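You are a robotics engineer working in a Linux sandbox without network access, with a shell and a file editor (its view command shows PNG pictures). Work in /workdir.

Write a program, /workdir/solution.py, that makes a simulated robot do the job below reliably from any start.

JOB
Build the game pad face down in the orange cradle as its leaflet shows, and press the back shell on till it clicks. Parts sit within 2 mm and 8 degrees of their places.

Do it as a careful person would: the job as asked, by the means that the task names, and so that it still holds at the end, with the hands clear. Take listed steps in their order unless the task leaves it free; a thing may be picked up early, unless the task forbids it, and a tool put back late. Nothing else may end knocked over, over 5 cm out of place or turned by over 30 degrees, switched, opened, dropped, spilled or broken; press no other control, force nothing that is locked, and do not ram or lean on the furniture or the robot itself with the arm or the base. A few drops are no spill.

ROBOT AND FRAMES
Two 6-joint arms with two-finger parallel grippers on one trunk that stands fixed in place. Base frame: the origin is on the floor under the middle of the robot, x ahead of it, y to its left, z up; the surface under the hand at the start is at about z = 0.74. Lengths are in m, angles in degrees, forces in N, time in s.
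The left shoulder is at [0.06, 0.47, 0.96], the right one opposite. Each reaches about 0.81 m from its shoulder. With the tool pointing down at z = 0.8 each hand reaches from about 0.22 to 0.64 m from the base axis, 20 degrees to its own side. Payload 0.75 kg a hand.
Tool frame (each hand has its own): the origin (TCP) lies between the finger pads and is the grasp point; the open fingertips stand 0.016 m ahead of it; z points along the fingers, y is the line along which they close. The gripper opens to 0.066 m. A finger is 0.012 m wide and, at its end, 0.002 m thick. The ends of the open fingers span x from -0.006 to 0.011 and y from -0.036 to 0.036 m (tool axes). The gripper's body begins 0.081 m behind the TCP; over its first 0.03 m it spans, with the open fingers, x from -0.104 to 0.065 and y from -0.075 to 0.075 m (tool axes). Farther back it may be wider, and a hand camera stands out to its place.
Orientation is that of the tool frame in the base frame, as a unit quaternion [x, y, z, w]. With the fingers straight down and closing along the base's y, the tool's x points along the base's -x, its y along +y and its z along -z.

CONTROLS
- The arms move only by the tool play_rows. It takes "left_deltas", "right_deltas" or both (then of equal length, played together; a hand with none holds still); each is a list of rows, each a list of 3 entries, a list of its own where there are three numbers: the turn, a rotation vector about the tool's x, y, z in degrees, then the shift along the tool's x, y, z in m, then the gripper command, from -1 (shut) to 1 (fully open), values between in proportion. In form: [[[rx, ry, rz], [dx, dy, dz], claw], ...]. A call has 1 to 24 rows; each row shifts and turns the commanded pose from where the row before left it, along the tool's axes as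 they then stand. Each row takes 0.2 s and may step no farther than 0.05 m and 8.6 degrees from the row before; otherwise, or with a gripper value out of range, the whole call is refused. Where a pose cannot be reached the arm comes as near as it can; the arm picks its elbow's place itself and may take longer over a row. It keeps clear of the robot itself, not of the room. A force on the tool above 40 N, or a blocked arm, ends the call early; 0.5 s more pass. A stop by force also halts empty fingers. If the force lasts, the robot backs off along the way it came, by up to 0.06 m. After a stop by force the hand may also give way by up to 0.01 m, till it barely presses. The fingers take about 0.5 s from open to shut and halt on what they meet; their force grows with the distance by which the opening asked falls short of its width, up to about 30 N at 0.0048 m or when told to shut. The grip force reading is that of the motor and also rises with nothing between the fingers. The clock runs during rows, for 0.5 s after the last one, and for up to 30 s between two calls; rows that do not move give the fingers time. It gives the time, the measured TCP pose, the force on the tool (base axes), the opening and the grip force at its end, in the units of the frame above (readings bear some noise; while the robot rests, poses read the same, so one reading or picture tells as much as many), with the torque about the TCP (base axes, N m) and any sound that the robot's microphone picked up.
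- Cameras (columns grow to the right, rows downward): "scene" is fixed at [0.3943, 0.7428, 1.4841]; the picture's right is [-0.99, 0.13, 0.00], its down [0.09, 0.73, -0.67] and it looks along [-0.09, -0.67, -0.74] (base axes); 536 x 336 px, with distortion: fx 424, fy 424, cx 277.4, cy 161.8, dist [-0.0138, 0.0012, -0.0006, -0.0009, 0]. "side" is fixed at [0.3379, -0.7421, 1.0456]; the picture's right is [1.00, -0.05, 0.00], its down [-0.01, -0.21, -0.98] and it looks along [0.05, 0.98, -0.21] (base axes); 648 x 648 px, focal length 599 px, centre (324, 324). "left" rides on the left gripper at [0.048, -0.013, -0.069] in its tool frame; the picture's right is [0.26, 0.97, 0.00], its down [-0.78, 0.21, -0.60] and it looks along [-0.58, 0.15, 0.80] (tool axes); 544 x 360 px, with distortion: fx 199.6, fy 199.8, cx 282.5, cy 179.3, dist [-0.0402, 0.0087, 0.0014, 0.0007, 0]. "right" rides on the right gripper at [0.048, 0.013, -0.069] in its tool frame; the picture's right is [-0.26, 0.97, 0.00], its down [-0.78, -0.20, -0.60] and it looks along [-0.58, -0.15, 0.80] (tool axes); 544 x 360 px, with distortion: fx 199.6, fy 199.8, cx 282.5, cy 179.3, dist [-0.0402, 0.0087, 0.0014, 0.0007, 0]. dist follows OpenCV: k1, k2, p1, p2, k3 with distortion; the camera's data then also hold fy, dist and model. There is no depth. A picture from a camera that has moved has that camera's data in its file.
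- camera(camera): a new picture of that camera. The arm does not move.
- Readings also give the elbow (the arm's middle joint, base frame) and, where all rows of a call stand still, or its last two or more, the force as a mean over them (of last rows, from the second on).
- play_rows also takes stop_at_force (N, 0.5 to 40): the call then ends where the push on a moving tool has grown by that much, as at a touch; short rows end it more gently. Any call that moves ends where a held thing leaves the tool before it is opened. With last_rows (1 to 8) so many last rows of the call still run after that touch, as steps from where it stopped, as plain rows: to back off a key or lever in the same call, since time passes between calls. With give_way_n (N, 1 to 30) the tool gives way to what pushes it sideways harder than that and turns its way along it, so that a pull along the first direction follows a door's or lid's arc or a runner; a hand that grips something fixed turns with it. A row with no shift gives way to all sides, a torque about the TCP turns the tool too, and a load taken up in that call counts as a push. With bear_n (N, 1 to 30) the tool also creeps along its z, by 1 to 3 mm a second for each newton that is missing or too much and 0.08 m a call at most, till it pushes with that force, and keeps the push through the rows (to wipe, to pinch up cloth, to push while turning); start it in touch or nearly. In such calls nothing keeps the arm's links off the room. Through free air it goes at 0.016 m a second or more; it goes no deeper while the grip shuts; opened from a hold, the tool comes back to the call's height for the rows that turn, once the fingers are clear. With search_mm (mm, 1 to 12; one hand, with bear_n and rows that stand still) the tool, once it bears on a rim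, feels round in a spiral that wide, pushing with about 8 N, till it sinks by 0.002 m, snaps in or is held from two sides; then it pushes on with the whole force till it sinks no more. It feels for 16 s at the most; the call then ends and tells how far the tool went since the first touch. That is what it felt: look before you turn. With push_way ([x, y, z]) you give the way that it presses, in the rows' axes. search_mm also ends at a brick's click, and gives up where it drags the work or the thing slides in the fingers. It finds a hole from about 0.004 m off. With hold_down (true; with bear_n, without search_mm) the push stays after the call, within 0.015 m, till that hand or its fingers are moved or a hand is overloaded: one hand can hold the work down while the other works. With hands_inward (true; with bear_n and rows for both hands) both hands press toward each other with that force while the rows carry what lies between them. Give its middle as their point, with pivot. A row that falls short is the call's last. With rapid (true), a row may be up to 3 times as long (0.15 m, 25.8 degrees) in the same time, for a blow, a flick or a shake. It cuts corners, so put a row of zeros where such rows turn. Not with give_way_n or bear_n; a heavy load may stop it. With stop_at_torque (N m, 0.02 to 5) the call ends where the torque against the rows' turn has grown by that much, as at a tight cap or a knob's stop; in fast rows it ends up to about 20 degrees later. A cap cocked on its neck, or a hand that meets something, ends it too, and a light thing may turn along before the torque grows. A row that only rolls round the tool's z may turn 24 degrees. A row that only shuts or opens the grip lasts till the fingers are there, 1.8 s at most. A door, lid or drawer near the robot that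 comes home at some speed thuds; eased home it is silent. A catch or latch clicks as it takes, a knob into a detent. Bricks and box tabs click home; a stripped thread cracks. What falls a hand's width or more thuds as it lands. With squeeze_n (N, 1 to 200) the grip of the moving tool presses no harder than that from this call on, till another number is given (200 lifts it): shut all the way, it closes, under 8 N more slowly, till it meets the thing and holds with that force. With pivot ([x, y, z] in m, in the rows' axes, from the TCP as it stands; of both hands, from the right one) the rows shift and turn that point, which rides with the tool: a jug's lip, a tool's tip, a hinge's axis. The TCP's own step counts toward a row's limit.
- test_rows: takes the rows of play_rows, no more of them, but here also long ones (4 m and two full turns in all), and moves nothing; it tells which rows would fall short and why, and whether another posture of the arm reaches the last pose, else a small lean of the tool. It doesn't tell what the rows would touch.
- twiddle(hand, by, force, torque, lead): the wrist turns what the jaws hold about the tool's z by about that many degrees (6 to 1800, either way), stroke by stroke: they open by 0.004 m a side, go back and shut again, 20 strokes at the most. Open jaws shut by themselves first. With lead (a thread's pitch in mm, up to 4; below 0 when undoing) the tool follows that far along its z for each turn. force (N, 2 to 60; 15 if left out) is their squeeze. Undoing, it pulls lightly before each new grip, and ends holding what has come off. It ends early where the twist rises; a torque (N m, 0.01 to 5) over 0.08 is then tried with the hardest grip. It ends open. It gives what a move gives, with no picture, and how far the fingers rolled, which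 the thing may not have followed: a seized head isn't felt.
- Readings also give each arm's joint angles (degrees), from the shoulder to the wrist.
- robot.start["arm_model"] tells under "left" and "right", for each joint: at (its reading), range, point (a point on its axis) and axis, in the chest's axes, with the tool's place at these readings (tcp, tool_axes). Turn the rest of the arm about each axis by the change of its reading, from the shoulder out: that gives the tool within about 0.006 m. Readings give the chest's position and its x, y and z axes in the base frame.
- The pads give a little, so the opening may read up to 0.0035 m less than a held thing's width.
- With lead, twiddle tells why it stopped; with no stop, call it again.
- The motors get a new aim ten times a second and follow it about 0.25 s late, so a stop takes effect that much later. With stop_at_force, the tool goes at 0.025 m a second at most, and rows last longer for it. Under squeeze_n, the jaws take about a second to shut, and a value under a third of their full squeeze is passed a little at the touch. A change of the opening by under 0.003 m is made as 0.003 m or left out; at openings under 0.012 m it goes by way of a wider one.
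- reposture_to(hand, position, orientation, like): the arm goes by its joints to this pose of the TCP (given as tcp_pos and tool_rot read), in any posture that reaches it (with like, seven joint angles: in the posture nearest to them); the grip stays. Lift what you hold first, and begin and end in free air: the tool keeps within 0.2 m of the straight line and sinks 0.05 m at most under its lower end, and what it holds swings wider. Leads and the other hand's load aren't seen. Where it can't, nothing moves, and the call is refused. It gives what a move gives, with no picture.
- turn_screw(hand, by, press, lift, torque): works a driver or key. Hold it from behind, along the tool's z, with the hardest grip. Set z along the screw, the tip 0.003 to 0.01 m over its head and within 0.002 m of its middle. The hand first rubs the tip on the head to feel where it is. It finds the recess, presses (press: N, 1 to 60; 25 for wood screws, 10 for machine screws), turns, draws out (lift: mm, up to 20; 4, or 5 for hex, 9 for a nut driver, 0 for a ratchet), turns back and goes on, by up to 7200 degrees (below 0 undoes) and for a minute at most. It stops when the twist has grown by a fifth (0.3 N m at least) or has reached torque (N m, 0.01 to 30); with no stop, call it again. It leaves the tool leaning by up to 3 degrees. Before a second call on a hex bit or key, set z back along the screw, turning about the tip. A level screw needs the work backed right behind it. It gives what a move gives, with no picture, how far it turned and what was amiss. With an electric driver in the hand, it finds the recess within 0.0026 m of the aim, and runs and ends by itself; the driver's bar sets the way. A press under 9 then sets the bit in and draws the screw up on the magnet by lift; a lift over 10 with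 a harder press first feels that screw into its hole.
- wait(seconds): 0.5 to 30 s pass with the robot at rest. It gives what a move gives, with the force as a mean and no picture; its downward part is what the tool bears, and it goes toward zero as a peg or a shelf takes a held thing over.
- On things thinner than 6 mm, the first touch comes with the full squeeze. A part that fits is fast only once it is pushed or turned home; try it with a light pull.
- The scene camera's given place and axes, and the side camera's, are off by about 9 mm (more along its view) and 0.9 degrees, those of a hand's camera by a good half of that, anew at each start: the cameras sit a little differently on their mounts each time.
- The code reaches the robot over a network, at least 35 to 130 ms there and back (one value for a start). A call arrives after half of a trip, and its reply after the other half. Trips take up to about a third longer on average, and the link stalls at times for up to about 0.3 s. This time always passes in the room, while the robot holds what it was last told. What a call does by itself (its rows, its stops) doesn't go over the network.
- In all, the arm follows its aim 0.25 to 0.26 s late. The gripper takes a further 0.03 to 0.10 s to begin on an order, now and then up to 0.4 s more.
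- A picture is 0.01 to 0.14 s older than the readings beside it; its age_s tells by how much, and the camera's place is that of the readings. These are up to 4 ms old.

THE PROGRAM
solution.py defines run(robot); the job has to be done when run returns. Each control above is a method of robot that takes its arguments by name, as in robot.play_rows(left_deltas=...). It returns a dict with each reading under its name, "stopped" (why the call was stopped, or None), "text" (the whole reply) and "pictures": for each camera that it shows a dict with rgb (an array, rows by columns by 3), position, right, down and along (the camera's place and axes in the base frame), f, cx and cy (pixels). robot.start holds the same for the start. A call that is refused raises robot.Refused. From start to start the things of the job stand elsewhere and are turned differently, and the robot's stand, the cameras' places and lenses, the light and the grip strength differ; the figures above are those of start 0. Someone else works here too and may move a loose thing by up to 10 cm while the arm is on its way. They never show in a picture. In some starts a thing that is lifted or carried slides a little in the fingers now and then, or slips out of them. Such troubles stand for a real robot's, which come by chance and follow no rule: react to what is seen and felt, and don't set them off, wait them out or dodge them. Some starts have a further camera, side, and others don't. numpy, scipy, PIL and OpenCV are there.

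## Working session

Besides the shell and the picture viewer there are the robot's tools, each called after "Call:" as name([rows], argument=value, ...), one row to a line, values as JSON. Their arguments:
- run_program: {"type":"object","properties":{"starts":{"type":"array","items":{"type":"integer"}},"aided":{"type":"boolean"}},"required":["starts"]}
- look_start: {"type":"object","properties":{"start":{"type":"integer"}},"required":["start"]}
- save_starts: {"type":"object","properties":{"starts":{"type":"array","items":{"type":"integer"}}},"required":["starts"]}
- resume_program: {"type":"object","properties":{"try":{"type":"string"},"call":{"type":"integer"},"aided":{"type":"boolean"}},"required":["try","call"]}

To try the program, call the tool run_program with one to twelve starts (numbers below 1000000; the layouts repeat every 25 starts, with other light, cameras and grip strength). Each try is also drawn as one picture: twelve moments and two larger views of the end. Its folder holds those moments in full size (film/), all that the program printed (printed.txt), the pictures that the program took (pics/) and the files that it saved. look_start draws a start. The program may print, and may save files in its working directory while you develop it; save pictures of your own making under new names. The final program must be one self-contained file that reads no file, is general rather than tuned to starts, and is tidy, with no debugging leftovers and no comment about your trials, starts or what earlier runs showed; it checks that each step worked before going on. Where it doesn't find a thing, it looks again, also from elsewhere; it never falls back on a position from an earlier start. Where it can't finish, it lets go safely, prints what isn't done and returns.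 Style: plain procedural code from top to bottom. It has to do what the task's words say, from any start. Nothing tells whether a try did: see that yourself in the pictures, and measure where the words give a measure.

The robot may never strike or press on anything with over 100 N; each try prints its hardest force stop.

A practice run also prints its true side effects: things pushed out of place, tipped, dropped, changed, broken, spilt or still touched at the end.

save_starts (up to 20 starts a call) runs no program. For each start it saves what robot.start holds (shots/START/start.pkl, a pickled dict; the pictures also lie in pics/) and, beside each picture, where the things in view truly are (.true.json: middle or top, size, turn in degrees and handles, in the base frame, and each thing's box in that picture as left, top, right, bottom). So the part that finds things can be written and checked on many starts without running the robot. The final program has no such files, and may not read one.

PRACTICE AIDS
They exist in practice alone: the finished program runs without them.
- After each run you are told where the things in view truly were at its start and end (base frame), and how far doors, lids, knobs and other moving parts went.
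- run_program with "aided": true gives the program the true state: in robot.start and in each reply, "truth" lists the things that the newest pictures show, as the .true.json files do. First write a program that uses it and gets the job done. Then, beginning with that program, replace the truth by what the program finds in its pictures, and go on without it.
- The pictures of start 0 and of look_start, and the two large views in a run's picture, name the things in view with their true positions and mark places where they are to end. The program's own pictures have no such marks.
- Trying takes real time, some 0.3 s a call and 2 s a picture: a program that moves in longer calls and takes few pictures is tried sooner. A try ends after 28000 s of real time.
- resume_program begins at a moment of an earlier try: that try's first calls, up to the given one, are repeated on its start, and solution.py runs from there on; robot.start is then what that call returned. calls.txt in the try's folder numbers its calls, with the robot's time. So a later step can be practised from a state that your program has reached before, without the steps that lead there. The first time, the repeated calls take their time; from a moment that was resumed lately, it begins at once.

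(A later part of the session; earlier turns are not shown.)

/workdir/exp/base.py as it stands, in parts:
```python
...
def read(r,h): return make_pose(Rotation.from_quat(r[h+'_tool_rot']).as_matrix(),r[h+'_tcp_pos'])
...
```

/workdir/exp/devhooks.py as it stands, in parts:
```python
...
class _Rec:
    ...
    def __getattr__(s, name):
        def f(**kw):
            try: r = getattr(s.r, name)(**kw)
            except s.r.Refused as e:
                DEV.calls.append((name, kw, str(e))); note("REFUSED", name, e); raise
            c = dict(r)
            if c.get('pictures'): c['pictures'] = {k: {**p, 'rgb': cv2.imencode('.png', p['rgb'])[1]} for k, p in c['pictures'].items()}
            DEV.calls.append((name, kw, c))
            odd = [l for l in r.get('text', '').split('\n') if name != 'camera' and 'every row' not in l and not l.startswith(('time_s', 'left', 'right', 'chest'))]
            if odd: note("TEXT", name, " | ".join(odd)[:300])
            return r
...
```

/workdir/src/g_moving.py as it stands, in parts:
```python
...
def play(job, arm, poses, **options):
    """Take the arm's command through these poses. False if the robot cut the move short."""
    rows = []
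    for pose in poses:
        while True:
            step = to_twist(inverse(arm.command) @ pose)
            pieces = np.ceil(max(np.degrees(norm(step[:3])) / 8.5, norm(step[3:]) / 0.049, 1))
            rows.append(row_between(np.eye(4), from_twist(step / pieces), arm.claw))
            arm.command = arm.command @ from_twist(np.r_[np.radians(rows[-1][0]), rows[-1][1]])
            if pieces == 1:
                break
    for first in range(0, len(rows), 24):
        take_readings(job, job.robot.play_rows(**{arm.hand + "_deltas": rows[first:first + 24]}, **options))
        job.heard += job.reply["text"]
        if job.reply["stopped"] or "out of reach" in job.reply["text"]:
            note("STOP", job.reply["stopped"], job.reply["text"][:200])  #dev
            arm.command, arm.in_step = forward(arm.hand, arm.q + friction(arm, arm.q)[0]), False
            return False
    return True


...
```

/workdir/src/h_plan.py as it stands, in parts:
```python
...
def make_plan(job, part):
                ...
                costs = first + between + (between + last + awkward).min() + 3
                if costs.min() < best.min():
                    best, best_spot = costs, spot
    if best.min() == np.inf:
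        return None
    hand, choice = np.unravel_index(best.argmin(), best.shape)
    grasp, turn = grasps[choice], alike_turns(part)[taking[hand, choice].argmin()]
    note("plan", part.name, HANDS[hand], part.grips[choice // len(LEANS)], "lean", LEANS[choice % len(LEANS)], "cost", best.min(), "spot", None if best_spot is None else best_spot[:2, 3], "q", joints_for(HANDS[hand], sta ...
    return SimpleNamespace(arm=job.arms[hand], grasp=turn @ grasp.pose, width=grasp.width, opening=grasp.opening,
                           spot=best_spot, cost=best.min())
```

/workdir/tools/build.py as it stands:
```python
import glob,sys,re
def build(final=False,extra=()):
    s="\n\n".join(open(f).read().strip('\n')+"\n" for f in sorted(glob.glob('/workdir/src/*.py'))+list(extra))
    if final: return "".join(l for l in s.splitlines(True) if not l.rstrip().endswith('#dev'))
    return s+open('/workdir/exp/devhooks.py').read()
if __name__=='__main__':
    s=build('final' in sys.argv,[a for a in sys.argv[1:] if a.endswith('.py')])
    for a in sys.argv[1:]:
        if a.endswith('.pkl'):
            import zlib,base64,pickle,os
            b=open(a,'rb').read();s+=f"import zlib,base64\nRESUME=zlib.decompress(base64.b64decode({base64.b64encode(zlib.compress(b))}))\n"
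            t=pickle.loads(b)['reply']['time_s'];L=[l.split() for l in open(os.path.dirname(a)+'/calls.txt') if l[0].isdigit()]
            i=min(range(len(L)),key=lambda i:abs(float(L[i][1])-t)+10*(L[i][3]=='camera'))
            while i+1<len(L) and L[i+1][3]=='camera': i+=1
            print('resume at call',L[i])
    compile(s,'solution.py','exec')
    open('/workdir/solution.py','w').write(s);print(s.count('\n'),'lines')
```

```bash
cd /workdir && export OMP_NUM_THREADS=1 OPENBLAS_NUM_THREADS=1 && python - <<'E'
s=open('src/h_plan.py').read()
s=s.replace('''width=grasp.width, opening=grasp.opening,
                           spot=best_spot, cost=best.min())''','''width=grasp.width, spot=best_spot,
                           cost=best.min())''')
open('src/h_plan.py','w').write(s)
E
(python exp/t13.py 0 13 > /tmp/a.txt 2>&1 &  python exp/t13.py 13 25 > /tmp/b.txt 2>&1; wait); cat /tmp/a.txt /tmp/b.txt
```

```text
0 [0.46 0.04] -90 l10:1 r34:3 l10:1 l19:1 l0:0 l-10:0 r-34:3 r-34:3 l-10:1 l27:1 l10:1 l-19:1 l-19:1 2s
1 [ 0.46 -0.06] -90 r19:1 l34:2 r-34:3 l40:3 r19:1 l27:1 r10:1 r-10:1 r0:1 r10:2 r-19:1 r10:1 r10:0 2s
2 [ 0.46 -0.07] -90 r19:1 l27:3 l40:3 l40:3 r19:1 r-34:2 l19:1 l-27:1 r-10:0 r-19:2 r19:1 r-10:1 r-10:0 2s
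3 [0.51 0.04] -90 l19:1 r-19:4>l19:1 l-27:1 r-40:3 l10:0 r40:4 l40:4 l-27:1 l-27:1 l40:3 l10:1 l-27:2 l19:1 2s
4 [ 0.51 -0.07] -90 l0:4>r19:1 r-19:1 l27:5>r10:0 r-27:1 r27:2 r34:3 r19:1 l-27:2 r-19:1 r-40:5 r-27:2 r-19:2 r19:1 3s
5 [0.51 0.04] -90 l19:2 l19:1 l27:1 l27:1 l10:0 r40:4 l40:5 r-40:5 l-27:1 l34:3 l10:1 l-27:2 l34:3 2s
6 [ 0.46 -0.08] -90 l-40:3 r10:0 r-27:3 r-34:3 r10:1 r-10:0 r-27:1 r10:0 r0:0 r-10:1 r-10:1 r-10:1 r0:0 2s
7 [ 0.46 -0.16] -90 l0:3>r0:0 r-27:1 r-19:1 r0:0 r10:1 r-10:0 r10:0 r-10:0 r0:0 r0:1 r0:0 r10:1 r0:0 3s
8 [0.46 0.04] -90 l10:1 r-27:3 l-10:1 l19:1 l27:3 l10:0 r34:3 r-27:3 l-10:1 l27:1 l0:0 l19:1 l-19:1 2s
9 [ 0.46 -0.07] -90 l34:2 l27:3 r0:0 l46:4 l-19:1 l-34:2 r-19:1 r10:0 r-10:0 l0:4>r0:0 l27:2 r-10:1 r10:0 2s
10 [0.46 0.04] -90 l10:1 l-10:1 l10:0 l19:1 r40:4 l10:0 r-34:2 r-34:3 l-10:1 l27:1 l0:0 l-19:1 l19:1 2s
11 [ 0.46 -0.07] -90 r19:1 r-10:0 l34:3 r34:2 r-19:1 r10:1 r-19:1 r-19:1 r-10:0 l0:4>r0:0 r10:1 r-10:1 r-10:0 2s
12 [0.46 0.03] -90 l10:1 l-10:0 r27:1 r-27:1 r40:4 l10:0 l0:0 l-34:3 l0:2 l27:1 l0:0 l-19:1 l19:1 1s
13 [0.46 0.04] -90 l10:1 l10:0 l10:0 l19:1 r40:4 l-19:1 l0:0 r-34:3 l-10:1 l27:1 l0:1 l-19:1 l19:1 2s
14 [ 0.46 -0.07] -90 r10:0 l0:3>r-10:0 r10:0 l40:3 r19:1 l27:1 r-19:1 r10:0 r-10:0 l0:3>r0:0 r-19:1 r-10:1 r10:0 4s
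15 no cradle
16 no cradle
17 [ 0.46 -0.07] -90 r0:1 l0:3>r10:0 r0:1 r-19:1 l-27:2 l34:2 r19:1 r27:2 r-10:0 l0:3>r0:0 r-19:1 r-10:1 r10:0 3s
18 [ 0.46 -0.02] -90 l19:1 l19:1 r-19:1 l-34:2 l-10:0 r34:3 r-27:1 r19:1 l0:4>r-19:1 l0:4>r0:1 l10:1 r-27:1 r19:1 3s
19 no cradle
20 [ 0.51 -0.02] -90 r27:2 l27:4 l34:3 r40:5 r34:3 r-34:2 l19:1 r-27:2 r-34:2 l0:4>r19:1 l27:1 r-34:3 r27:2 2s
21 [ 0.51 -0.07] -90 l0:4>r19:1 r-19:1 r-27:1 r-19:1 r-34:4 r19:1 r34:3 r27:1 r-19:1 l0:4>r10:1 r27:2 r-19:2 r19:1 3s
22 [ 0.46 -0.11] -90 r0:0 l0:3>r0:0 l0:3>r0:0 r-27:2 r10:1 r19:1 r-19:1 r0:0 r0:0 r-27:2 r0:0 r0:1 r0:0 3s
23 [ 0.51 -0.02] -90 l0:5>r27:2 l34:3 r-19:3 l40:3 r-34:3 r34:2 r34:2 l-27:1 r-34:2 l0:4>r19:1 l27:1 r-34:3 r27:2 3s
24 [ 0.51 -0.06] -90 r19:1 l0:4>r19:1 l0:3>r10:0 l-19:4>r10:0 r27:2 r19:1 r34:3 l40:5 r-19:1 l0:4>r10:1 r-27:2 r19:2 r19:1 6s
```

View /workdir/start0/pics/000_scene.png

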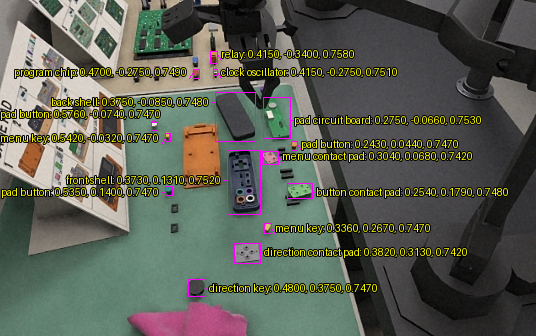

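```bash
cd /workdir && export OMP_NUM_THREADS=1 OPENBLAS_NUM_THREADS=1 && python tools/build.py
```

```text
1546 lines
```

Call:
run_program(starts=[10], aided=true)

```text
start 10: the program ran to its end; ended at 598 s after 506 calls; force stops 3, the hardest at 45 N; side effects: none; picture: runs/012_start10/film.png
truly, at the start (base frame, m): front shell middle [0.365, 0.121, 0.752], turned -84.0 degrees; direction key middle [0.503, 0.241, 0.747], turned 47.0 degrees; pad button middle [0.547, -0.167, 0.747], turned 11.0 degrees; pad button middle [0.473, 0.186, 0.747], turned 175.0 degrees; pad button middle [0.538, -0.095, 0.747], turned -76.0 degrees; pad button middle [0.499, -0.12, 0.747], turned -124.0 degrees; menu key middle [0.56, 0.156, 0.747], turned -169.0 degrees; menu key middle [0.403, 0.353, 0.747], turned 153.0 degrees; direction contact pad middle [0.335, 0.258, 0.742], turned -112.0 degrees; button contact pad middle [0.286, 0.165, 0.742], turned -85.0 degrees; menu contact pad middle [0.255, 0.057, 0.747], turned -93.0 degrees; pad circuit board middle [0.248, -0.063, 0.751], turned -88.0 degrees; back shell middle [0.358, -0.09, 0.748], turned 84.0 degrees; clock oscillator middle [0.415, -0.275, 0.751], turned -90.0 degrees; program chip middle [0.47, -0.275, 0.749], turned -90.0 degrees; relay middle [0.415, -0.34, 0.758], turned -90.0 degrees
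truly, at the end (base frame, m): front shell middle [0.463, 0.035, 0.763], turned -90.0 degrees; direction key middle [0.465, -0.014, 0.767], turned -32.0 degrees; pad button middle [0.473, 0.09, 0.755], turned 115.0 degrees; pad button middle [0.473, 0.07, 0.755], turned 123.0 degrees; pad button middle [0.453, 0.09, 0.755], turned -9.0 degrees; pad button middle [0.453, 0.07, 0.755], turned -164.0 degrees; menu key middle [0.452, 0.025, 0.755], turned -90.0 degrees; menu key middle [0.453, 0.044, 0.755], turned -90.0 degrees; direction contact pad middle [0.464, -0.013, 0.777], turned 91.0 degrees; button contact pad middle [0.287, 0.164, 0.742], turned -85.0 degrees; menu contact pad middle [0.458, 0.035, 0.765], turned -90.0 degrees; pad circuit board middle [0.248, -0.063, 0.751], turned -88.0 degrees; back shell middle [0.358, -0.09, 0.748], turned 84.0 degrees; memory module middle [0.36, -0.435, 0.757], turned -90.0 degrees; memory module middle [0.415, -0.435, 0.757], turned -90.0 degrees; relay middle [0.415, -0.34, 0.758], turned -90.0 degrees
Not done: button contact pad
```

```bash
cd /workdir && grep -v "nudge\|track\|recognise" runs/012_start10/notes.txt | cut -c1-220
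```

```text
[0] eye left 1.00 0.89 [0.85 0.92 0.94]
[0] eye right 0.98 0.84 [0.93 0.98 1.02]
[16] ===== front shell t 28.00
[16] plan front shell left (0, 0, 9, 180, 58) lean 10 cost 0.77 spot None q [ -46.   35.  100.  -10.   37. -136.]
[18] plan front shell left (0, 0, 9, 180, 58) lean 10 cost 0.41 spot None q [ -46.   35.  100.  -10.   37. -135.]
[22] closed 57.00 of 58.00 force 22.80 [-1.9, 1.9, 0.3]
[31] at gate [ 0.12 -0.15 -0.25 -0.13 -0.56  6.58] [5.2, -5.0, -2.1]
[32] at seat [-0.05  0.03  0.17  1.17  1.03  4.27] [-9.7, 10.4, 7.0]
[33] seen at [-0.02 -0.35  0.17  1.24  1.01  4.28]
[39] at gate [-0.13 -0.08  0.15 -0.99  0.65  3.93] [1.4, -0.8, 1.8]
[40] at seat [-0.51  0.17 -0.2  -0.66 -0.41  0.61] [-4.8, 5.6, 2.8]
[41] seen at [-0.49  0.06 -0.2  -0.65 -0.4   0.59]
[44] RESULT front shell True [-0.16  0.38 -0.23  0.36 -0.07  0.17]
[44] ===== first menu key t 60.00
[44] plan first menu key right (0, 0, 12.6, 90, 15) lean 34 cost 3.94 spot None q [33. 52. 74. 43. 44. 93.]
[47] plan first menu key right (0, 0, 12.6, 90, 15) lean 34 cost 2.39 spot None q [33. 52. 73. 43. 44. 94.]
[49] plan first menu key right (0, 0, 12.6, 90, 15) lean 34 cost 2.39 spot None q [33. 52. 73. 43. 44. 94.]
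[60] plan first menu key left (0, 0, 12.6, 0, 9.4) lean 10 cost 0.36 spot None q [-20.  30. 109.   1.  51.   3.]
[62] plan first menu key left (0, 0, 12.6, 0, 9.4) lean 10 cost 0.28 spot None q [-20.  31. 108.   1.  51.   5.]
[68] closed 8.60 of 9.40 force 15.10 [1.2, 0.4, 1.0]
[79] at gate [ 0.57 -1.02  0.14  0.49  0.9  13.74] [-1.6, -0.1, 5.7]
[80] at seat [-0.07 -0.51  0.17  1.01  0.28  7.02] [-4.8, 5.1, 1.4]
[81] seen at [-0.15 -0.24  0.3   1.08  0.18  7.45]
[84] RESULT first menu key True [ 0.38 -0.21 -0.51 -0.12 -0.04 -0.68]
[84] ===== second menu key t 116.90
[84] plan second menu key left (0, 0, 12.6, 90, 15) lean 10 cost 0.57 spot None q [ -29.   56.   57.   -9.   61. -128.]
[86] plan second menu key left (0, 0, 12.6, 90, 15) lean 10 cost 0.50 spot None q [ -29.   56.   56.   -9.   61. -127.]
[95] closed 14.30 of 15.00 force 12.40 [2.5, -1.3, -0.5]
[113] at gate [ 0.34  0.43 -0.19  0.13  0.37 12.28] [5.0, -6.7, -0.8]
[114] at seat [ 0.33  0.2  -0.15 -0.35 -0.54 11.13] [-6.4, 9.8, 6.2]
[115] seen at [ 0.39  0.06 -0.13 -0.5  -0.59 11.51]
[121] at gate [-0.01  0.56  0.25  0.38 -0.37 11.62] [5.9, -6.7, -1.0]
[122] at seat [-0.1   0.53 -0.27  0.76  0.06  4.4 ] [1.4, -0.6, 1.9]
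[123] seen at [ 5.69  0.27 -0.16  0.6  -0.18  8.6 ]
[126] RESULT second menu key True [ 0.08 -0.33  0.44 -0.13  0.03  0.86]
[126] ===== direction key t 165.60
[126] plan direction key left (0, 0, 13.5, 60, 30) lean 19 cost 0.81 spot None q [-35.  38.  96.  25.  37. 108.]
[128] plan direction key left (0, 0, 13.5, 60, 30) lean 19 cost 0.74 spot None q [-36.  43.  85.  24.  53.  79.]
[130] plan direction key left (0, 0, 13.5, 60, 30) lean 19 cost 0.55 spot None q [-36.  43.  85.  24.  53.  79.]
[137] closed 29.40 of 30.00 force 12.70 [-3.8, 2.4, 1.2]
[148] at gate [-0.19  0.13 -0.06 -1.14 -0.31 14.2 ] [5.0, -4.7, -0.1]
[149] at seat [-0.11  0.07  0.48 -3.66 -2.43 14.05] [-4.5, 5.6, 5.3]
[150] seen at [-0.09  0.05  0.45 -3.77 -2.35 13.88]
[159] at gate [ 0.18 -0.55 -0.13 -0.78 -0.59 13.92] [-5.2, 6.2, 3.2]
[160] at seat [-0.55  0.68  0.11 -3.38 -3.55 13.03] [0.6, -1.8, 10.9]
[161] seen at [-0.5   0.66  0.17 -2.91 -3.09 13.34]
[176] at gate [-0.48  0.16 -0.14 -1.68  0.6  13.24] [-0.2, -1.1, 6.8]
[177] at seat [-0.93  0.74 -0.37 -4.06 -1.23 13.24] [-4.2, 5.6, 5.0]
[178] seen at [-0.94  0.75 -0.27 -4.13 -1.24 13.38]
[193] at gate [-0.2   0.11 -0.12 -0.42  0.21 13.33] [4.2, -6.7, 0.0]
[194] at seat [-0.23  0.05  0.31 -2.29 -2.44 12.98] [-5.2, 5.4, 6.1]
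[195] seen at [-0.2   0.02  0.22 -2.28 -2.38 13.19]
[210] at gate [-0.32  0.55  0.   -1.86 -0.53 12.94] [0.3, -0.2, 3.0]
[211] at seat [-0.09  0.16  0.38 -3.82 -2.45 12.98] [-4.6, 6.1, 4.9]
[212] seen at [-0.04  0.15  0.35 -4.08 -2.67 13.1 ]
[215] RESULT direction key False [0. 0. 0. 0. 0. 0.]
[215] ===== orange button t 253.80
[215] plan orange button right (0, 0, 13.4, 0, 15) lean -34 cost 4.14 spot None q [ 42.  51.  74. -43.  50.  94.]
[219] plan orange button right (0, 0, 13.4, 0, 15) lean -34 cost 3.66 spot None q [ 43.  52.  71. -42.  52.  95.]
[228] closed 14.00 of 15.00 force 12.60 [4.5, 4.4, -0.7]
[240] at gate [ 0.31 -0.24  0.33  1.7  -0.83  8.29] [-4.9, -7.1, 1.3]
[241] at seat [ 0.1  -0.08 -0.12  1.07 -0.72  6.89] [-4.7, -6.6, 1.9]
[242] seen at [ 0.33  1.03 -0.08  0.72 -0.38  6.91]
[245] RESULT orange button True [ 1.14  1.19 -0.    0.2  -0.47  1.07]
[245] ===== teal button t 293.20
[245] plan teal button left (0, 0, 13.4, 0, 15) lean -10 cost 0.55 spot None q [-37.  40.  88.   9.  44. -44.]
[248] plan teal button left (0, 0, 13.4, 0, 15) lean -10 cost 0.21 spot None q [-38.  40.  88.  10.  45. -50.]
[253] closed 14.30 of 15.00 force 13.20 [-2.4, 3.1, 0.8]
[262] at gate [ 0.99  0.02 -0.49  0.82  2.11  8.7 ] [-4.3, 2.6, 1.4]
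[263] at seat [ 0.52  0.19 -0.67  0.02  0.76  4.33] [0.5, -0.5, 6.9]
[264] seen at [-3.26  0.02 -1.45 -0.1  -1.3   3.54]
[267] RESULT teal button True [-0.86 -0.09  0.17 -0.32  0.2   0.65]
[267] ===== white button t 321.50
[267] plan white button right (0, 0, 13.4, 0, 15) lean -34 cost 2.55 spot None q [ 47.  53.  69. -41.  44.  80.]
[270] plan white button right (0, 0, 13.4, 0, 15) lean -34 cost 2.11 spot None q [ 48.  55.  66. -40.  48.  84.]
[279] closed 14.30 of 15.00 force 12.30 [-4.1, -5.4, 1.3]
[296] at gate [-0.06  0.13 -0.   -2.81  0.6   8.23] [1.2, 2.2, 1.1]
[297] at seat [-0.05  0.42 -0.31 -0.79 -0.02  6.3 ] [-4.9, -6.9, 2.0]
[298] seen at [ 0.07  1.54 -0.14 -1.49  0.38  6.23]
[301] RESULT white button True [-0.26 -1.83  0.19 -0.62  0.22  0.74]
[301] ===== purple button t 360.70
[301] plan purple button right (0, 0, 13.4, 0, 15) lean -27 cost 2.29 spot None q [ 31.  46.  80.  33.  42. -77.]
[303] plan purple button right (0, 0, 13.4, 0, 15) lean -27 cost 2.11 spot None q [ 31.  46.  81.  33.  41. -75.]
[312] closed 14.30 of 15.00 force 12.30 [-4.3, -2.4, 1.2]
[329] at gate [-1.06  0.1  -0.05  0.03 -1.78  8.29] [-3.9, -5.4, 0.9]
[330] at seat [-0.06  0.1   0.    0.6  -0.6   4.87] [6.1, 7.8, -2.2]
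[331] seen at [-0.28  0.01  0.05  0.09 -1.03  4.95]
[334] RESULT purple button True [ 1.35  0.02  0.04  0.12 -0.59  1.01]
[334] ===== menu contact pad t 395.70
[334] plan menu contact pad right (0, 0, 1, 90, 36) lean 19 cost 4.04 spot [0.3 0. ] q [70. 55. 59. -1. 65. 72.]
[336] plan menu contact pad right (0, 0, 1, 90, 36) lean 19 cost 3.83 spot [0.3 0. ] q [70. 55. 58. -2. 66. 74.]
[341] closed 33.50 of 36.00 force 9.00 [-0.2, 0.1, 0.1]
[344] put down at -0.17
[346] plan menu contact pad left (0, 0, 1, 270, 36) lean 10 cost 1.06 spot None q [-64.  44.  84.   5.  43. 157.]
[350] plan menu contact pad left (0, 0, 1, 270, 36) lean 10 cost 0.38 spot None q [-65.  44.  83.   5.  44. 157.]
[357] tips over table 1.30
[358] closed 34.00 of 36.00 force 8.80 [-2.0, -0.4, 7.1]
[367] at gate [-0.79  1.24  0.24 -1.06 -0.35  3.69] [-5.7, 6.2, 1.8]
[368] at seat [-0.25  0.45 -0.16 -0.96 -0.81  0.97] [5.4, -6.3, -1.3]
[369] seen at [-0.2   1.23 -0.49 -0.65  0.42  1.91]
[372] RESULT menu contact pad True [-0.42  0.63 -0.15 -0.54  0.24  2.06]
[372] ===== direction contact pad t 450.50
[372] plan direction contact pad left (0, 6, 1, 90, 38) lean 27 cost 1.72 spot None q [-35.  41.  95.  -6.  71. -10.]
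[375] plan direction contact pad left (0, 6, 1, 90, 38) lean 27 cost 1.29 spot None q [-34.  41.  95.  -6.  71.  -9.]
[379] tips over table 1.65
[380] closed 36.70 of 38.00 force 7.90 [2.1, -1.1, 12.5]
[398] at gate [-0.26 -0.51 -0.08  1.54  1.15  9.32] [-1.5, 1.3, 9.2]
[399] at seat [ 0.32 -0.75 -0.63  2.5   2.14  6.35] [0.5, -1.0, 10.0]
[400] seen at [ 3.17  3.46 -0.43  1.87  1.08 11.58]
[415] at gate [-0.23  0.3   0.24  2.09  1.96  9.16] [-5.1, 4.1, 7.9]
[416] at seat [-0.11  0.02  0.41  2.06  1.95  7.57] [-3.2, 3.2, 12.8]
[417] seen at [ 0.98  0.16  0.53  1.05  1.9  13.23]
[432] at gate [0.82 0.43 0.42 2.07 1.32 8.49] [-3.2, 4.8, 9.9]
[433] at seat [0.83 0.44 0.91 2.53 1.86 8.25] [-4.0, 3.6, 12.3]
[434] seen at [ 0.73 -0.04  0.07  1.03  1.66 13.14]
[449] at gate [ 0.88 -1.77 -0.64  1.41  1.91 12.5 ] [-5.3, 4.4, 26.6]
[450] at seat [-0.04 -0.5  -0.46  1.7   2.35 12.15] [-12.0, 15.9, 26.7]
[451] seen at [ 0.87 -0.57 -0.37  0.97  1.71 13.05]
[466] TEXT play_rows stops so far: 1, the hardest at 45 N | stopped in row 3 (left hand): the force on the tool passed its limit at 45 N (the readings are from after the stop); the commanded pose is now the measured one
[466] STOP stopped in row 3 (left hand): the force on the tool passed its limit at 45 N (the readings are from after the stop); the commanded pose is now the measured one time_s: 553.5
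left_tcp_pos: [0.4506, -0.0106, 0.7798]
left_tool_rot: [0.983, 0.055, 0.151, 0.092]
left_contact_force: [-3.8, 4.3, 3.5]
left_moment: [0.06, -0.04, 0.02]
left_gripper_width: 0.0359
left_
[466] at gate [ 0.11 -0.76 -0.15  0.63  2.13 13.52] [-3.8, 4.3, 3.5]
[467] TEXT play_rows stops so far: 1, the hardest at 45 N
[467] at seat [ 0.61 -0.92 -1.24  1.12  1.97 12.96] [-6.5, 6.5, 20.1]
[468] seen at [ 1.4  -1.05 -1.24  0.89  1.75 13.56]
[469] TEXT play_rows stops so far: 1, the hardest at 45 N
[470] TEXT play_rows stops so far: 1, the hardest at 45 N
[471] RESULT direction contact pad False [0. 0. 0. 0. 0. 0.]
[471] ===== button contact pad t 557.90
[471] plan button contact pad left (0, -9, 1, 90, 38) lean -10 cost 1.28 spot None q [-49.  32. 108. -12.  46. 133.]
[472] TEXT play_rows stops so far: 1, the hardest at 45 N
[473] TEXT reposture_to stops so far: 1, the hardest at 45 N
[474] TEXT play_rows stops so far: 1, the hardest at 45 N
[475] plan button contact pad left (0, -9, 1, 90, 38) lean -10 cost 1.15 spot None q [-49.  32. 107. -12.  47. 134.]
[476] TEXT play_rows stops so far: 1, the hardest at 45 N
[477] plan button contact pad left (0, -9, 1, 90, 38) lean -10 cost 1.21 spot None q [-49.  33. 107. -12.  48. 134.]
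[478] TEXT play_rows stops so far: 1, the hardest at 45 N
[479] plan button contact pad left (0, -9, 1, 90, 38) lean -10 cost 1.22 spot None q [-49.  33. 107. -12.  48. 134.]
[480] TEXT play_rows stops so far: 1, the hardest at 45 N
[481] plan button contact pad left (0, -9, 1, 90, 38) lean -10 cost 1.22 spot None q [-49.  32. 107. -12.  47. 134.]
[482] TEXT play_rows stops so far: 1, the hardest at 45 N
[483] plan button contact pad left (0, -9, 1, 90, 38) lean -10 cost 1.22 spot None q [-49.  32. 107. -12.  47. 134.]
[484] TEXT play_rows stops so far: 1, the hardest at 45 N
[485] plan button contact pad left (0, -9, 1, 90, 38) lean -10 cost 1.22 spot None q [-49.  32. 107. -12.  47. 134.]
[486] TEXT play_rows stops so far: 1, the hardest at 45 N
[488] TEXT play_rows stops so far: 1, the hardest at 45 N
[489] TEXT play_rows stops so far: 1, the hardest at 45 N
[490] TEXT play_rows stops so far: 1, the hardest at 45 N
[491] TEXT play_rows stops so far: 1, the hardest at 45 N
[492] TEXT play_rows stops so far: 2, the hardest at 45 N | stopped in row 2 (left hand): the force on the tool passed its limit at 41 N (the readings are from after the stop); the commanded pose is now the measured one
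[492] STOP stopped in row 2 (left hand): the force on the tool passed its limit at 41 N (the readings are from after the stop); the commanded pose is now the measured one time_s: 581.5
left_tcp_pos: [0.2889, 0.1676, 0.7626]
left_tool_rot: [0.99, 0.094, -0.106, 0.02]
left_contact_force: [-0.6, 0.1, 4.7]
left_moment: [-0.1, 0.0, -0.06]
left_gripper_width: 0.0475
left_gri
[493] TEXT play_rows stops so far: 2, the hardest at 45 N
[493] tips over table 3.40
[494] TEXT play_rows stops so far: 2, the hardest at 45 N
[494] plan button contact pad left (0, -9, 1, 90, 38) lean -10 cost 1.21 spot None q [-49.  32. 107. -12.  47. 134.]
[495] TEXT play_rows stops so far: 2, the hardest at 45 N
[496] TEXT reposture_to stops so far: 2, the hardest at 45 N
[497] TEXT play_rows stops so far: 2, the hardest at 45 N
[498] plan button contact pad left (0, -9, 1, 90, 38) lean -10 cost 1.08 spot None q [-49.  33. 107. -12.  48. 134.]
[499] TEXT play_rows stops so far: 2, the hardest at 45 N
[501] TEXT play_rows stops so far: 2, the hardest at 45 N
[502] TEXT play_rows stops so far: 2, the hardest at 45 N
[503] TEXT play_rows stops so far: 2, the hardest at 45 N
[504] TEXT play_rows stops so far: 3, the hardest at 45 N | stopped in row 2 (left hand): the force on the tool passed its limit at 40 N (the readings are from after the stop); the commanded pose is now the measured one
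[504] STOP stopped in row 2 (left hand): the force on the tool passed its limit at 40 N (the readings are from after the stop); the commanded pose is now the measured one time_s: 594.8
left_tcp_pos: [0.2918, 0.1624, 0.7657]
left_tool_rot: [0.99, 0.092, -0.101, 0.027]
left_contact_force: [1.2, 2.2, 4.6]
left_moment: [0.14, -0.01, 0.0]
left_gripper_width: 0.0475
left_gri
[505] TEXT play_rows stops so far: 3, the hardest at 45 N
[505] tips over table 6.76
[506] TEXT play_rows stops so far: 3, the hardest at 45 N
[506] real 935.61 cpu 62.17
```

View /workdir/runs/012_start10/film.png

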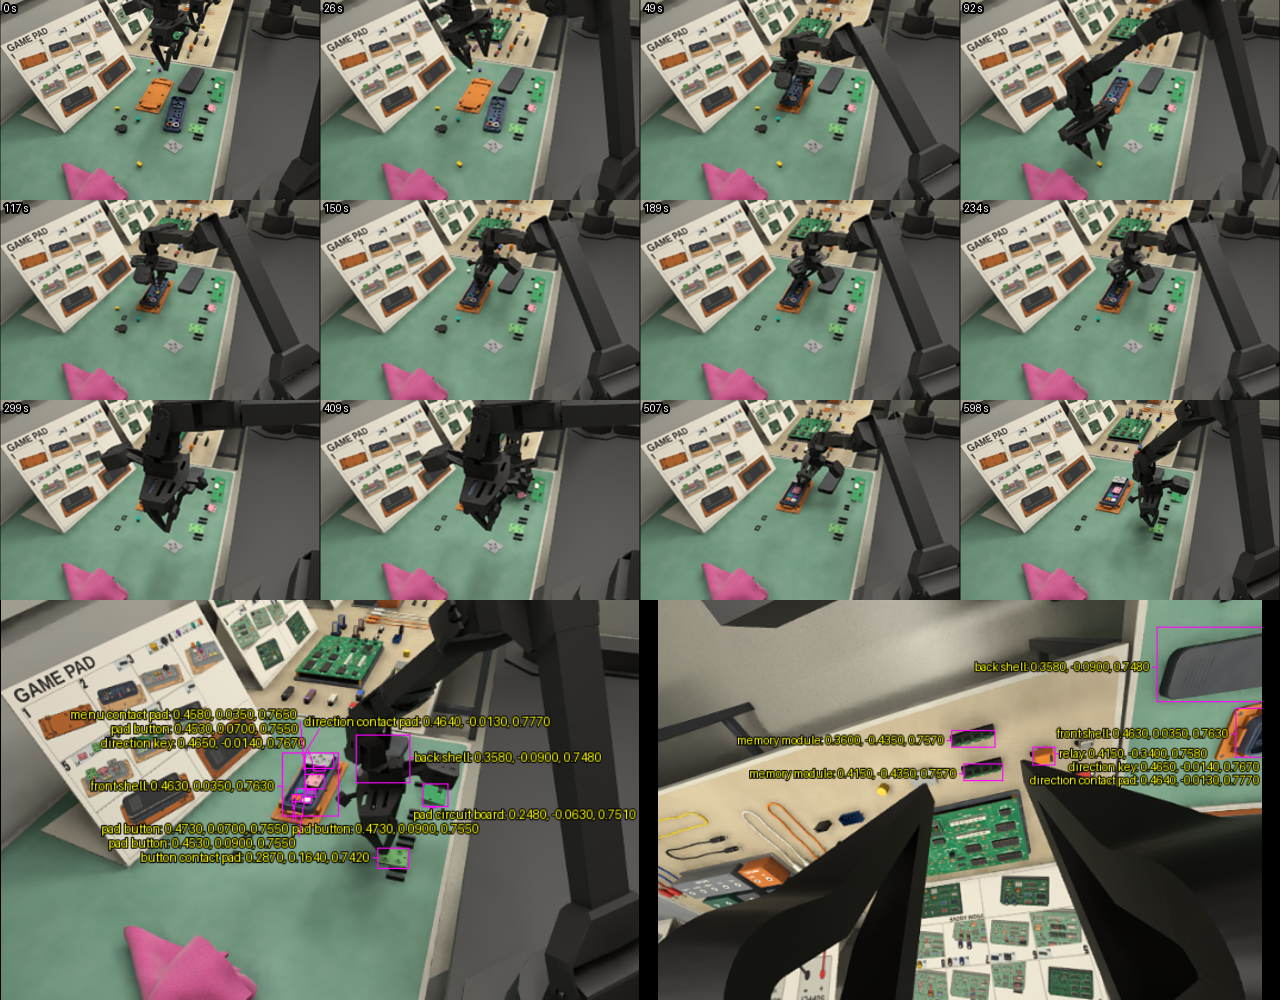

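```bash
cd /workdir && sed -i "s/('time_s', 'left', 'right', 'chest')/('time_s', 'left', 'right', 'chest', 'stops so far')/" exp/devhooks.py && sed -i 's/job.reply\["stopped"\], job.reply\["text"\]\[:200\])  #dev/job.reply["stopped"])  #dev/' src/g_moving.py && ls runs/012_start10/pics | head -8; ls runs/012_start10/pics | wc -l; head -12 runs/012_start10/calls.txt | cut -c1-150; awk -F'[][]' '$2>=126 && $2<=150 || $2>=44 && $2<=60' runs/012_start10/notes.txt | cut -c1-200
```

```text
000_left.json
000_left.png
000_right.json
000_right.png
000_scene.json
000_scene.png
000_side.json
000_side.png
220
1 3.4 s reposture_to
2 6.0 s play_rows
3 6.8 s reposture_to
4 8.8 s play_rows
5 8.9 s camera
6 13.6 s play_rows
7 13.7 s camera
8 16.2 s play_rows
9 16.3 s camera
10 20.2 s play_rows
11 23.1 s play_rows
12 23.2 s camera
[44]   track cradle s0.58 q0.18 n246 t0.06 d0.14 [-0.31  0.7   0.11  1.01  0.01  0.01]
[44]   track front shell s0.87 q0.55 n1043 t0.04 d0.13 [-0.16  0.42 -0.25  0.44 -0.09  0.16]
[44] RESULT front shell True [-0.16  0.38 -0.23  0.36 -0.07  0.17]
[44] ===== first menu key t 60.00
[44] plan first menu key right (0, 0, 12.6, 90, 15) lean 34 cost 3.94 spot None q [33. 52. 74. 43. 44. 93.]
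[47]   recognise first menu key s0.55 q0.42 n38 t0.10 d0.14 [ 0.19 -0.   -0.2  -0.14 -0.35 -1.26]
[47]   recognise first menu key s0.54 q0.38 n36 t0.10 d0.14 [  0.11  -0.03 -15.17   0.51  -0.59  -0.71]
[47]   recognise first menu key s0.56 q0.39 n40 t0.10 d0.14 [ 0.02  0.07  1.15  0.78 -0.61 -0.13]
[47] plan first menu key right (0, 0, 12.6, 90, 15) lean 34 cost 2.39 spot None q [33. 52. 73. 43. 44. 94.]
[48]   nudge [ 1.51  4.04 -3.72 -0.28 -1.17  1.22] miss [-0.13 -0.01  0.15 -0.37  0.93  0.43]
[49]   track first menu key s0.51 q0.37 n39 t0.12 d0.12 [ 0.91  0.09  0.44  0.32 -1.38 -6.49]
[49] plan first menu key right (0, 0, 12.6, 90, 15) lean 34 cost 2.39 spot None q [33. 52. 73. 43. 44. 94.]
[51]   recognise first menu key s0.52 q0.36 n34 t0.10 d0.14 [ 0.14 -0.01 -1.09 -0.17 -0.37 -1.01]
[51]   recognise first menu key s0.45 q0.37 n33 t0.11 d0.14 [  0.05  -0.   -14.78   0.46   0.15  -0.42]
[51]   recognise first menu key s0.42 q0.35 n30 t0.11 d0.14 [-0.   -0.02 15.92  0.36  0.28 -0.09]
[53]   track cradle s0.94 q0.68 n177 t0.03 d0.42 [ 0.43 -0.28  0.01  1.33  0.47 -0.22]
[53]   track back shell s1.00 q0.82 n220 t0.01 d0.34 [-0.2  -0.17  0.07 -0.28  0.42  1.84]
[53]   track circuit board s0.72 q0.53 n264 t0.01 d0.34 [ 0.14  0.06  0.13  0.21 -0.12 -0.7 ]
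[53]   track direction key none
[53]   track direction contact pad s0.93 q0.72 n130 t0.01 d0.52 [ 0.5  -0.63 -0.09  0.49 -0.38 -1.03]
[53]   track button contact pad s0.83 q0.54 n197 t0.02 d0.45 [-0.21  0.17  0.03  0.11 -0.06 -0.22]
[53]   track menu contact pad s0.97 q0.77 n115 t0.04 d0.39 [ 0.84  0.18 -0.56  0.07 -0.05 -0.09]
[53]   track orange button s1.00 q0.79 n25 t0.04 d0.42 [-0.05  0.15  2.48  0.08 -0.36 -0.15]
[53]   track teal button none
[53]   track white button s0.87 q0.64 n26 t0.02 d0.42 [-0.02 -0.19 -5.87 -0.28  0.48  0.1 ]
[53]   track purple button s1.00 q0.79 n27 t0.03 d0.39 [ 0.   -0.12 -1.53 -0.17  0.41 -0.04]
[53]   track second menu key none
[55]   track cradle s0.92 q0.60 n197 t0.03 d0.42 [ 0.2  -0.04  0.08 -0.35  0.03 -0.22]
[55]   track back shell s0.94 q0.46 n240 t0.01 d0.35 [ 0.15  0.55  0.1  -0.04  0.42  1.37]
[55]   track circuit board s0.44 q0.19 n83 t0.03 d0.37 [-0.07  0.24  0.1   0.49 -0.02 -0.63]
[55]   track direction key none
[55]   track direction contact pad none
[55]   track button contact pad s0.96 q0.50 n52 t0.02 d0.50 [ 0.21  0.06 -0.03  0.09 -0.06 -0.03]
[55]   track menu contact pad s1.00 q0.74 n52 t0.04 d0.43 [-0.06  0.44  0.47  0.22 -0.2   0.09]
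[55]   track orange button s1.00 q0.70 n29 t0.05 d0.38 [-0.05  0.12  6.28 -0.07  0.27  0.22]
[55]   track teal button none
[55]   track white button s0.87 q0.70 n27 t0.02 d0.39 [ 0.09 -0.25 -1.73 -0.11  0.12  0.31]
[55]   track purple button s1.00 q0.82 n30 t0.03 d0.37 [ 0.06 -0.05 -0.32  0.13 -0.17  0.07]
[55]   track second menu key none
[57]   track cradle s0.94 q0.52 n502 t0.04 d0.38 [ 0.29  0.04 -0.04 -0.85 -1.27  0.14]
[57]   track back shell s0.97 q0.63 n220 t0.01 d0.33 [-0.44 -0.04  0.05  0.3  -0.05  0.  ]
[57]   track circuit board none
[57]   track direction key s0.93 q0.74 n50 t0.01 d0.52 [-0.06 -0.01  0.1  -0.27 -0.08  0.24]
[57]   track direction contact pad none
[57]   track button contact pad none
[57]   track menu contact pad none
[57]   track orange button s1.00 q0.71 n31 t0.02 d0.35 [ 0.05  0.08  2.83 -0.07  0.11  0.62]
[57]   track teal button s1.00 q0.86 n47 t0.03 d0.47 [ 0.05 -0.06  2.15  0.03 -0.12  0.18]
[57]   track white button s1.00 q0.72 n29 t0.01 d0.35 [ 0.02 -0.29 -0.53  0.04  0.09  0.3 ]
[57]   track purple button s1.00 q0.72 n28 t0.03 d0.34 [-0.02 -0.04 -0.07  0.11  0.02  0.17]
[57]   track second menu key s1.00 q0.90 n23 t0.03 d0.47 [-0.01  0.03  0.31  0.12  0.15 -0.34]
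[60]   track cradle s0.91 q0.48 n213 t0.05 d0.40 [ 0.29 -0.    0.03  1.42  0.04  1.06]
[60]   track back shell s1.00 q0.97 n79 t0.02 d0.42 [ 0.19  0.09 -0.02 -0.19 -0.13  0.58]
[60]   track circuit board s0.64 q0.37 n254 t0.05 d0.40 [ 0.17  0.05 -0.08 -0.32 -0.26  0.09]
[60]   track direction key s0.87 q0.70 n46 t0.02 d0.41 [-0.12  0.06  0.48 -0.52 -0.06  0.04]
[60]   track direction contact pad s1.00 q0.81 n197 t0.01 d0.36 [ 0.07 -0.14 -0.06  0.09 -0.09 -0.49]
[60]   track button contact pad s0.96 q0.68 n203 t0.02 d0.34 [ 0.08 -0.05  0.01  0.11  0.15  0.28]
[60]   track menu contact pad s0.98 q0.74 n124 t0.04 d0.35 [-0.07 -0.37 -0.45 -0.08  0.07  0.37]
[60]   track orange button none
[60]   track teal button s1.00 q0.71 n26 t0.02 d0.38 [-0.05 -0.03 -0.01 -0.2  -0.13  0.05]
[60]   track white button none
[60]   track purple button none
[60]   track second menu key s1.00 q0.73 n24 t0.03 d0.43 [ 0.    0.17 -0.11  0.07 -0.06  0.16]
[60]   recognise first menu key s1.00 q0.80 n35 t0.02 d0.41 [-0.01  0.   -6.91 -1.19  0.19  0.03]
[60]   recognise first menu key s1.00 q0.80 n35 t0.02 d0.41 [-0.01  0.01  7.1  -1.2  -0.15  0.01]
[60]   recognise first menu key s1.00 q0.81 n34 t0.02 d0.41 [ -0.01   0.   -20.26  -1.08   0.53   0.03]
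[60] plan first menu key left (0, 0, 12.6, 0, 9.4) lean 10 cost 0.36 spot None q [-20.  30. 109.   1.  51.   3.]
[126]   track front shell s0.89 q0.59 n1023 t0.05 d0.13 [ 0.15  0.03  0.04 -0.26  0.05  0.17]
[126]   track second menu key s1.00 q0.84 n75 t0.01 d0.14 [ 0.26 -0.53  0.5  -0.1   0.06  0.93]
[126] RESULT second menu key True [ 0.08 -0.33  0.44 -0.13  0.03  0.86]
[126] ===== direction key t 165.60
[126] plan direction key left (0, 0, 13.5, 60, 30) lean 19 cost 0.81 spot None q [-35.  38.  96.  25.  37. 108.]
[128]   recognise direction key s0.81 q0.61 n102 t0.01 d0.14 [-0.05  0.08  1.48  0.08 -0.19  1.19]
[128]   recognise direction key s0.81 q0.61 n102 t0.01 d0.14 [ 0.02  0.09  1.48 -0.08 -0.19  1.19]
[128]   recognise direction key s0.82 q0.62 n102 t0.01 d0.14 [-0.    0.1   2.31 -0.02 -0.21  1.23]
[128] plan direction key left (0, 0, 13.5, 60, 30) lean 19 cost 0.74 spot None q [-36.  43.  85.  24.  53.  79.]
[130]   track direction key s0.86 q0.62 n106 t0.01 d0.14 [-0.17  0.06 -0.26  0.2   0.02  0.69]
[130] plan direction key left (0, 0, 13.5, 60, 30) lean 19 cost 0.55 spot None q [-36.  43.  85.  24.  53.  79.]
[131]   nudge [ 1.07  3.12 -0.04  1.19 -3.12 -0.78] miss [ 0.1  -0.27  0.16 -0.42  0.38 -0.28]
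[132]   track direction key s0.81 q0.45 n122 t0.01 d0.12 [-0.26 -0.31  0.14 -0.2   0.07 -0.02]
[133]   nudge [ 0.39  1.43 -0.12  0.77 -1.23 -0.75] miss [-0.3   0.14 -0.1   1.13  0.52 -0.83]
[134]   nudge [-0.    0.18 -0.18 -0.36  0.19  0.38] miss [ 0.17  0.1   0.11  0.8  -1.75  0.67]
[135]   nudge [-0.35 -0.   -0.    0.69 -0.   -0.83] miss [ 0.37  0.35  0.26  0.32 -1.89  0.05]
[136]   nudge [-0.    0.   -0.05 -0.07 -0.27 -0.34] miss [ 0.01  0.33 -0.12  0.02 -0.44  0.11]
[137] closed 29.40 of 30.00 force 12.70 [-3.8, 2.4, 1.2]
[139]   track cradle s0.99 q0.49 n414 t0.05 d0.16 [-0.55  0.14  0.08  0.39  0.68 -0.79]
[139]   track front shell s0.87 q0.61 n662 t0.06 d0.15 [-0.06 -0.05 -0.13 -0.32  0.   -0.03]
[139]   track direction key s0.35 q0.19 n41 t0.02 d0.11 [-0.19 -0.32 -0.58  0.04 -0.62  0.14]
[139]   track direction key s0.42 q0.23 n56 t0.02 d0.10 [-6.38 -4.1  -2.69  0.44 -2.8   3.77]
[140]   nudge [ 0.12  1.2   1.57  0.48 -2.72 -0.67] miss [-0.02 -0.03 -0.    1.11  0.28 -1.02]
[141]   track cradle s0.98 q0.53 n480 t0.04 d0.14 [-0.08  0.01  0.07 -0.29  0.02 -0.1 ]
[141]   track front shell s0.91 q0.60 n916 t0.06 d0.13 [-0.19 -0.18 -0.03 -0.02  0.06 -0.16]
[141]   track direction key s0.38 q0.19 n62 t0.02 d0.10 [-6.22 18.07 -6.9  -3.69 -1.93  3.7 ]
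[141]   track direction key s0.22 q0.14 n30 t0.01 d0.12 [ 44.74 -15.99  -0.42  11.19  20.69 -10.36]
[142]   nudge [-0.   -0.46  1.57  0.   -2.63 -0.31] miss [-0.33  0.48  0.02 -2.41  0.23  0.02]
[143]   nudge [-0.   -0.05  0.13 -0.   -0.    0.18] miss [-0.32  0.51 -0.15 -0.44  2.43  0.16]
[144]   nudge [-0.    0.31 -0.57 -0.    0.58 -0.  ] miss [-0.33  0.47 -0.06 -3.26  0.81 -0.15]
[145]   nudge [-0.    0.19 -0.54  0.    0.8   0.15] miss [-0.33  0.31 -0.16 -0.44 -2.29 -0.5 ]
[146]   nudge [-0.02  0.67 -1.92 -0.52  2.36  0.37] miss [ 0.02 -0.12  0.01 -0.16  1.35 -0.27]
[147]   nudge [-0.    0.36 -1.   -0.    1.1  -0.  ] miss [ 0.07 -0.27  0.1  -0.67  0.01  0.19]
[148]   nudge [ 0.2  -0.43  2.29 -0.14 -2.54 -0.  ] miss [-0.07  0.05 -0.04 -2.05 -0.25  1.84]
[148] at gate [-0.19  0.13 -0.06 -1.14 -0.31 14.2 ] [5.0, -4.7, -0.1]
[149]   nudge [-0.    1.34 -1.28  0.    1.04 -0.29] miss [-0.04  0.03  0.12 -3.67 -2.44  8.05]
[149] at seat [-0.11  0.07  0.48 -3.66 -2.43 14.05] [-4.5, 5.6, 5.3]
[150]   track cradle s0.99 q0.50 n451 t0.04 d0.14 [-0.17 -0.08  0.11  0.04  0.05  0.3 ]
[150]   track front shell s0.85 q0.53 n765 t0.06 d0.13 [-0.1  -0.13 -0.04 -0.07  0.09 -0.14]
[150]   track direction key s0.12 q0.05 n14 t0.02 d0.10 [ 6.02 -2.94  0.21  1.07  2.2   5.09]
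[150]   track direction key s0.22 q0.11 n43 t0.02 d0.09 [ 51.75 -34.21   1.08  10.13  16.36  20.84]
[150] seen at [-0.09  0.05  0.45 -3.77 -2.35 13.88]
```

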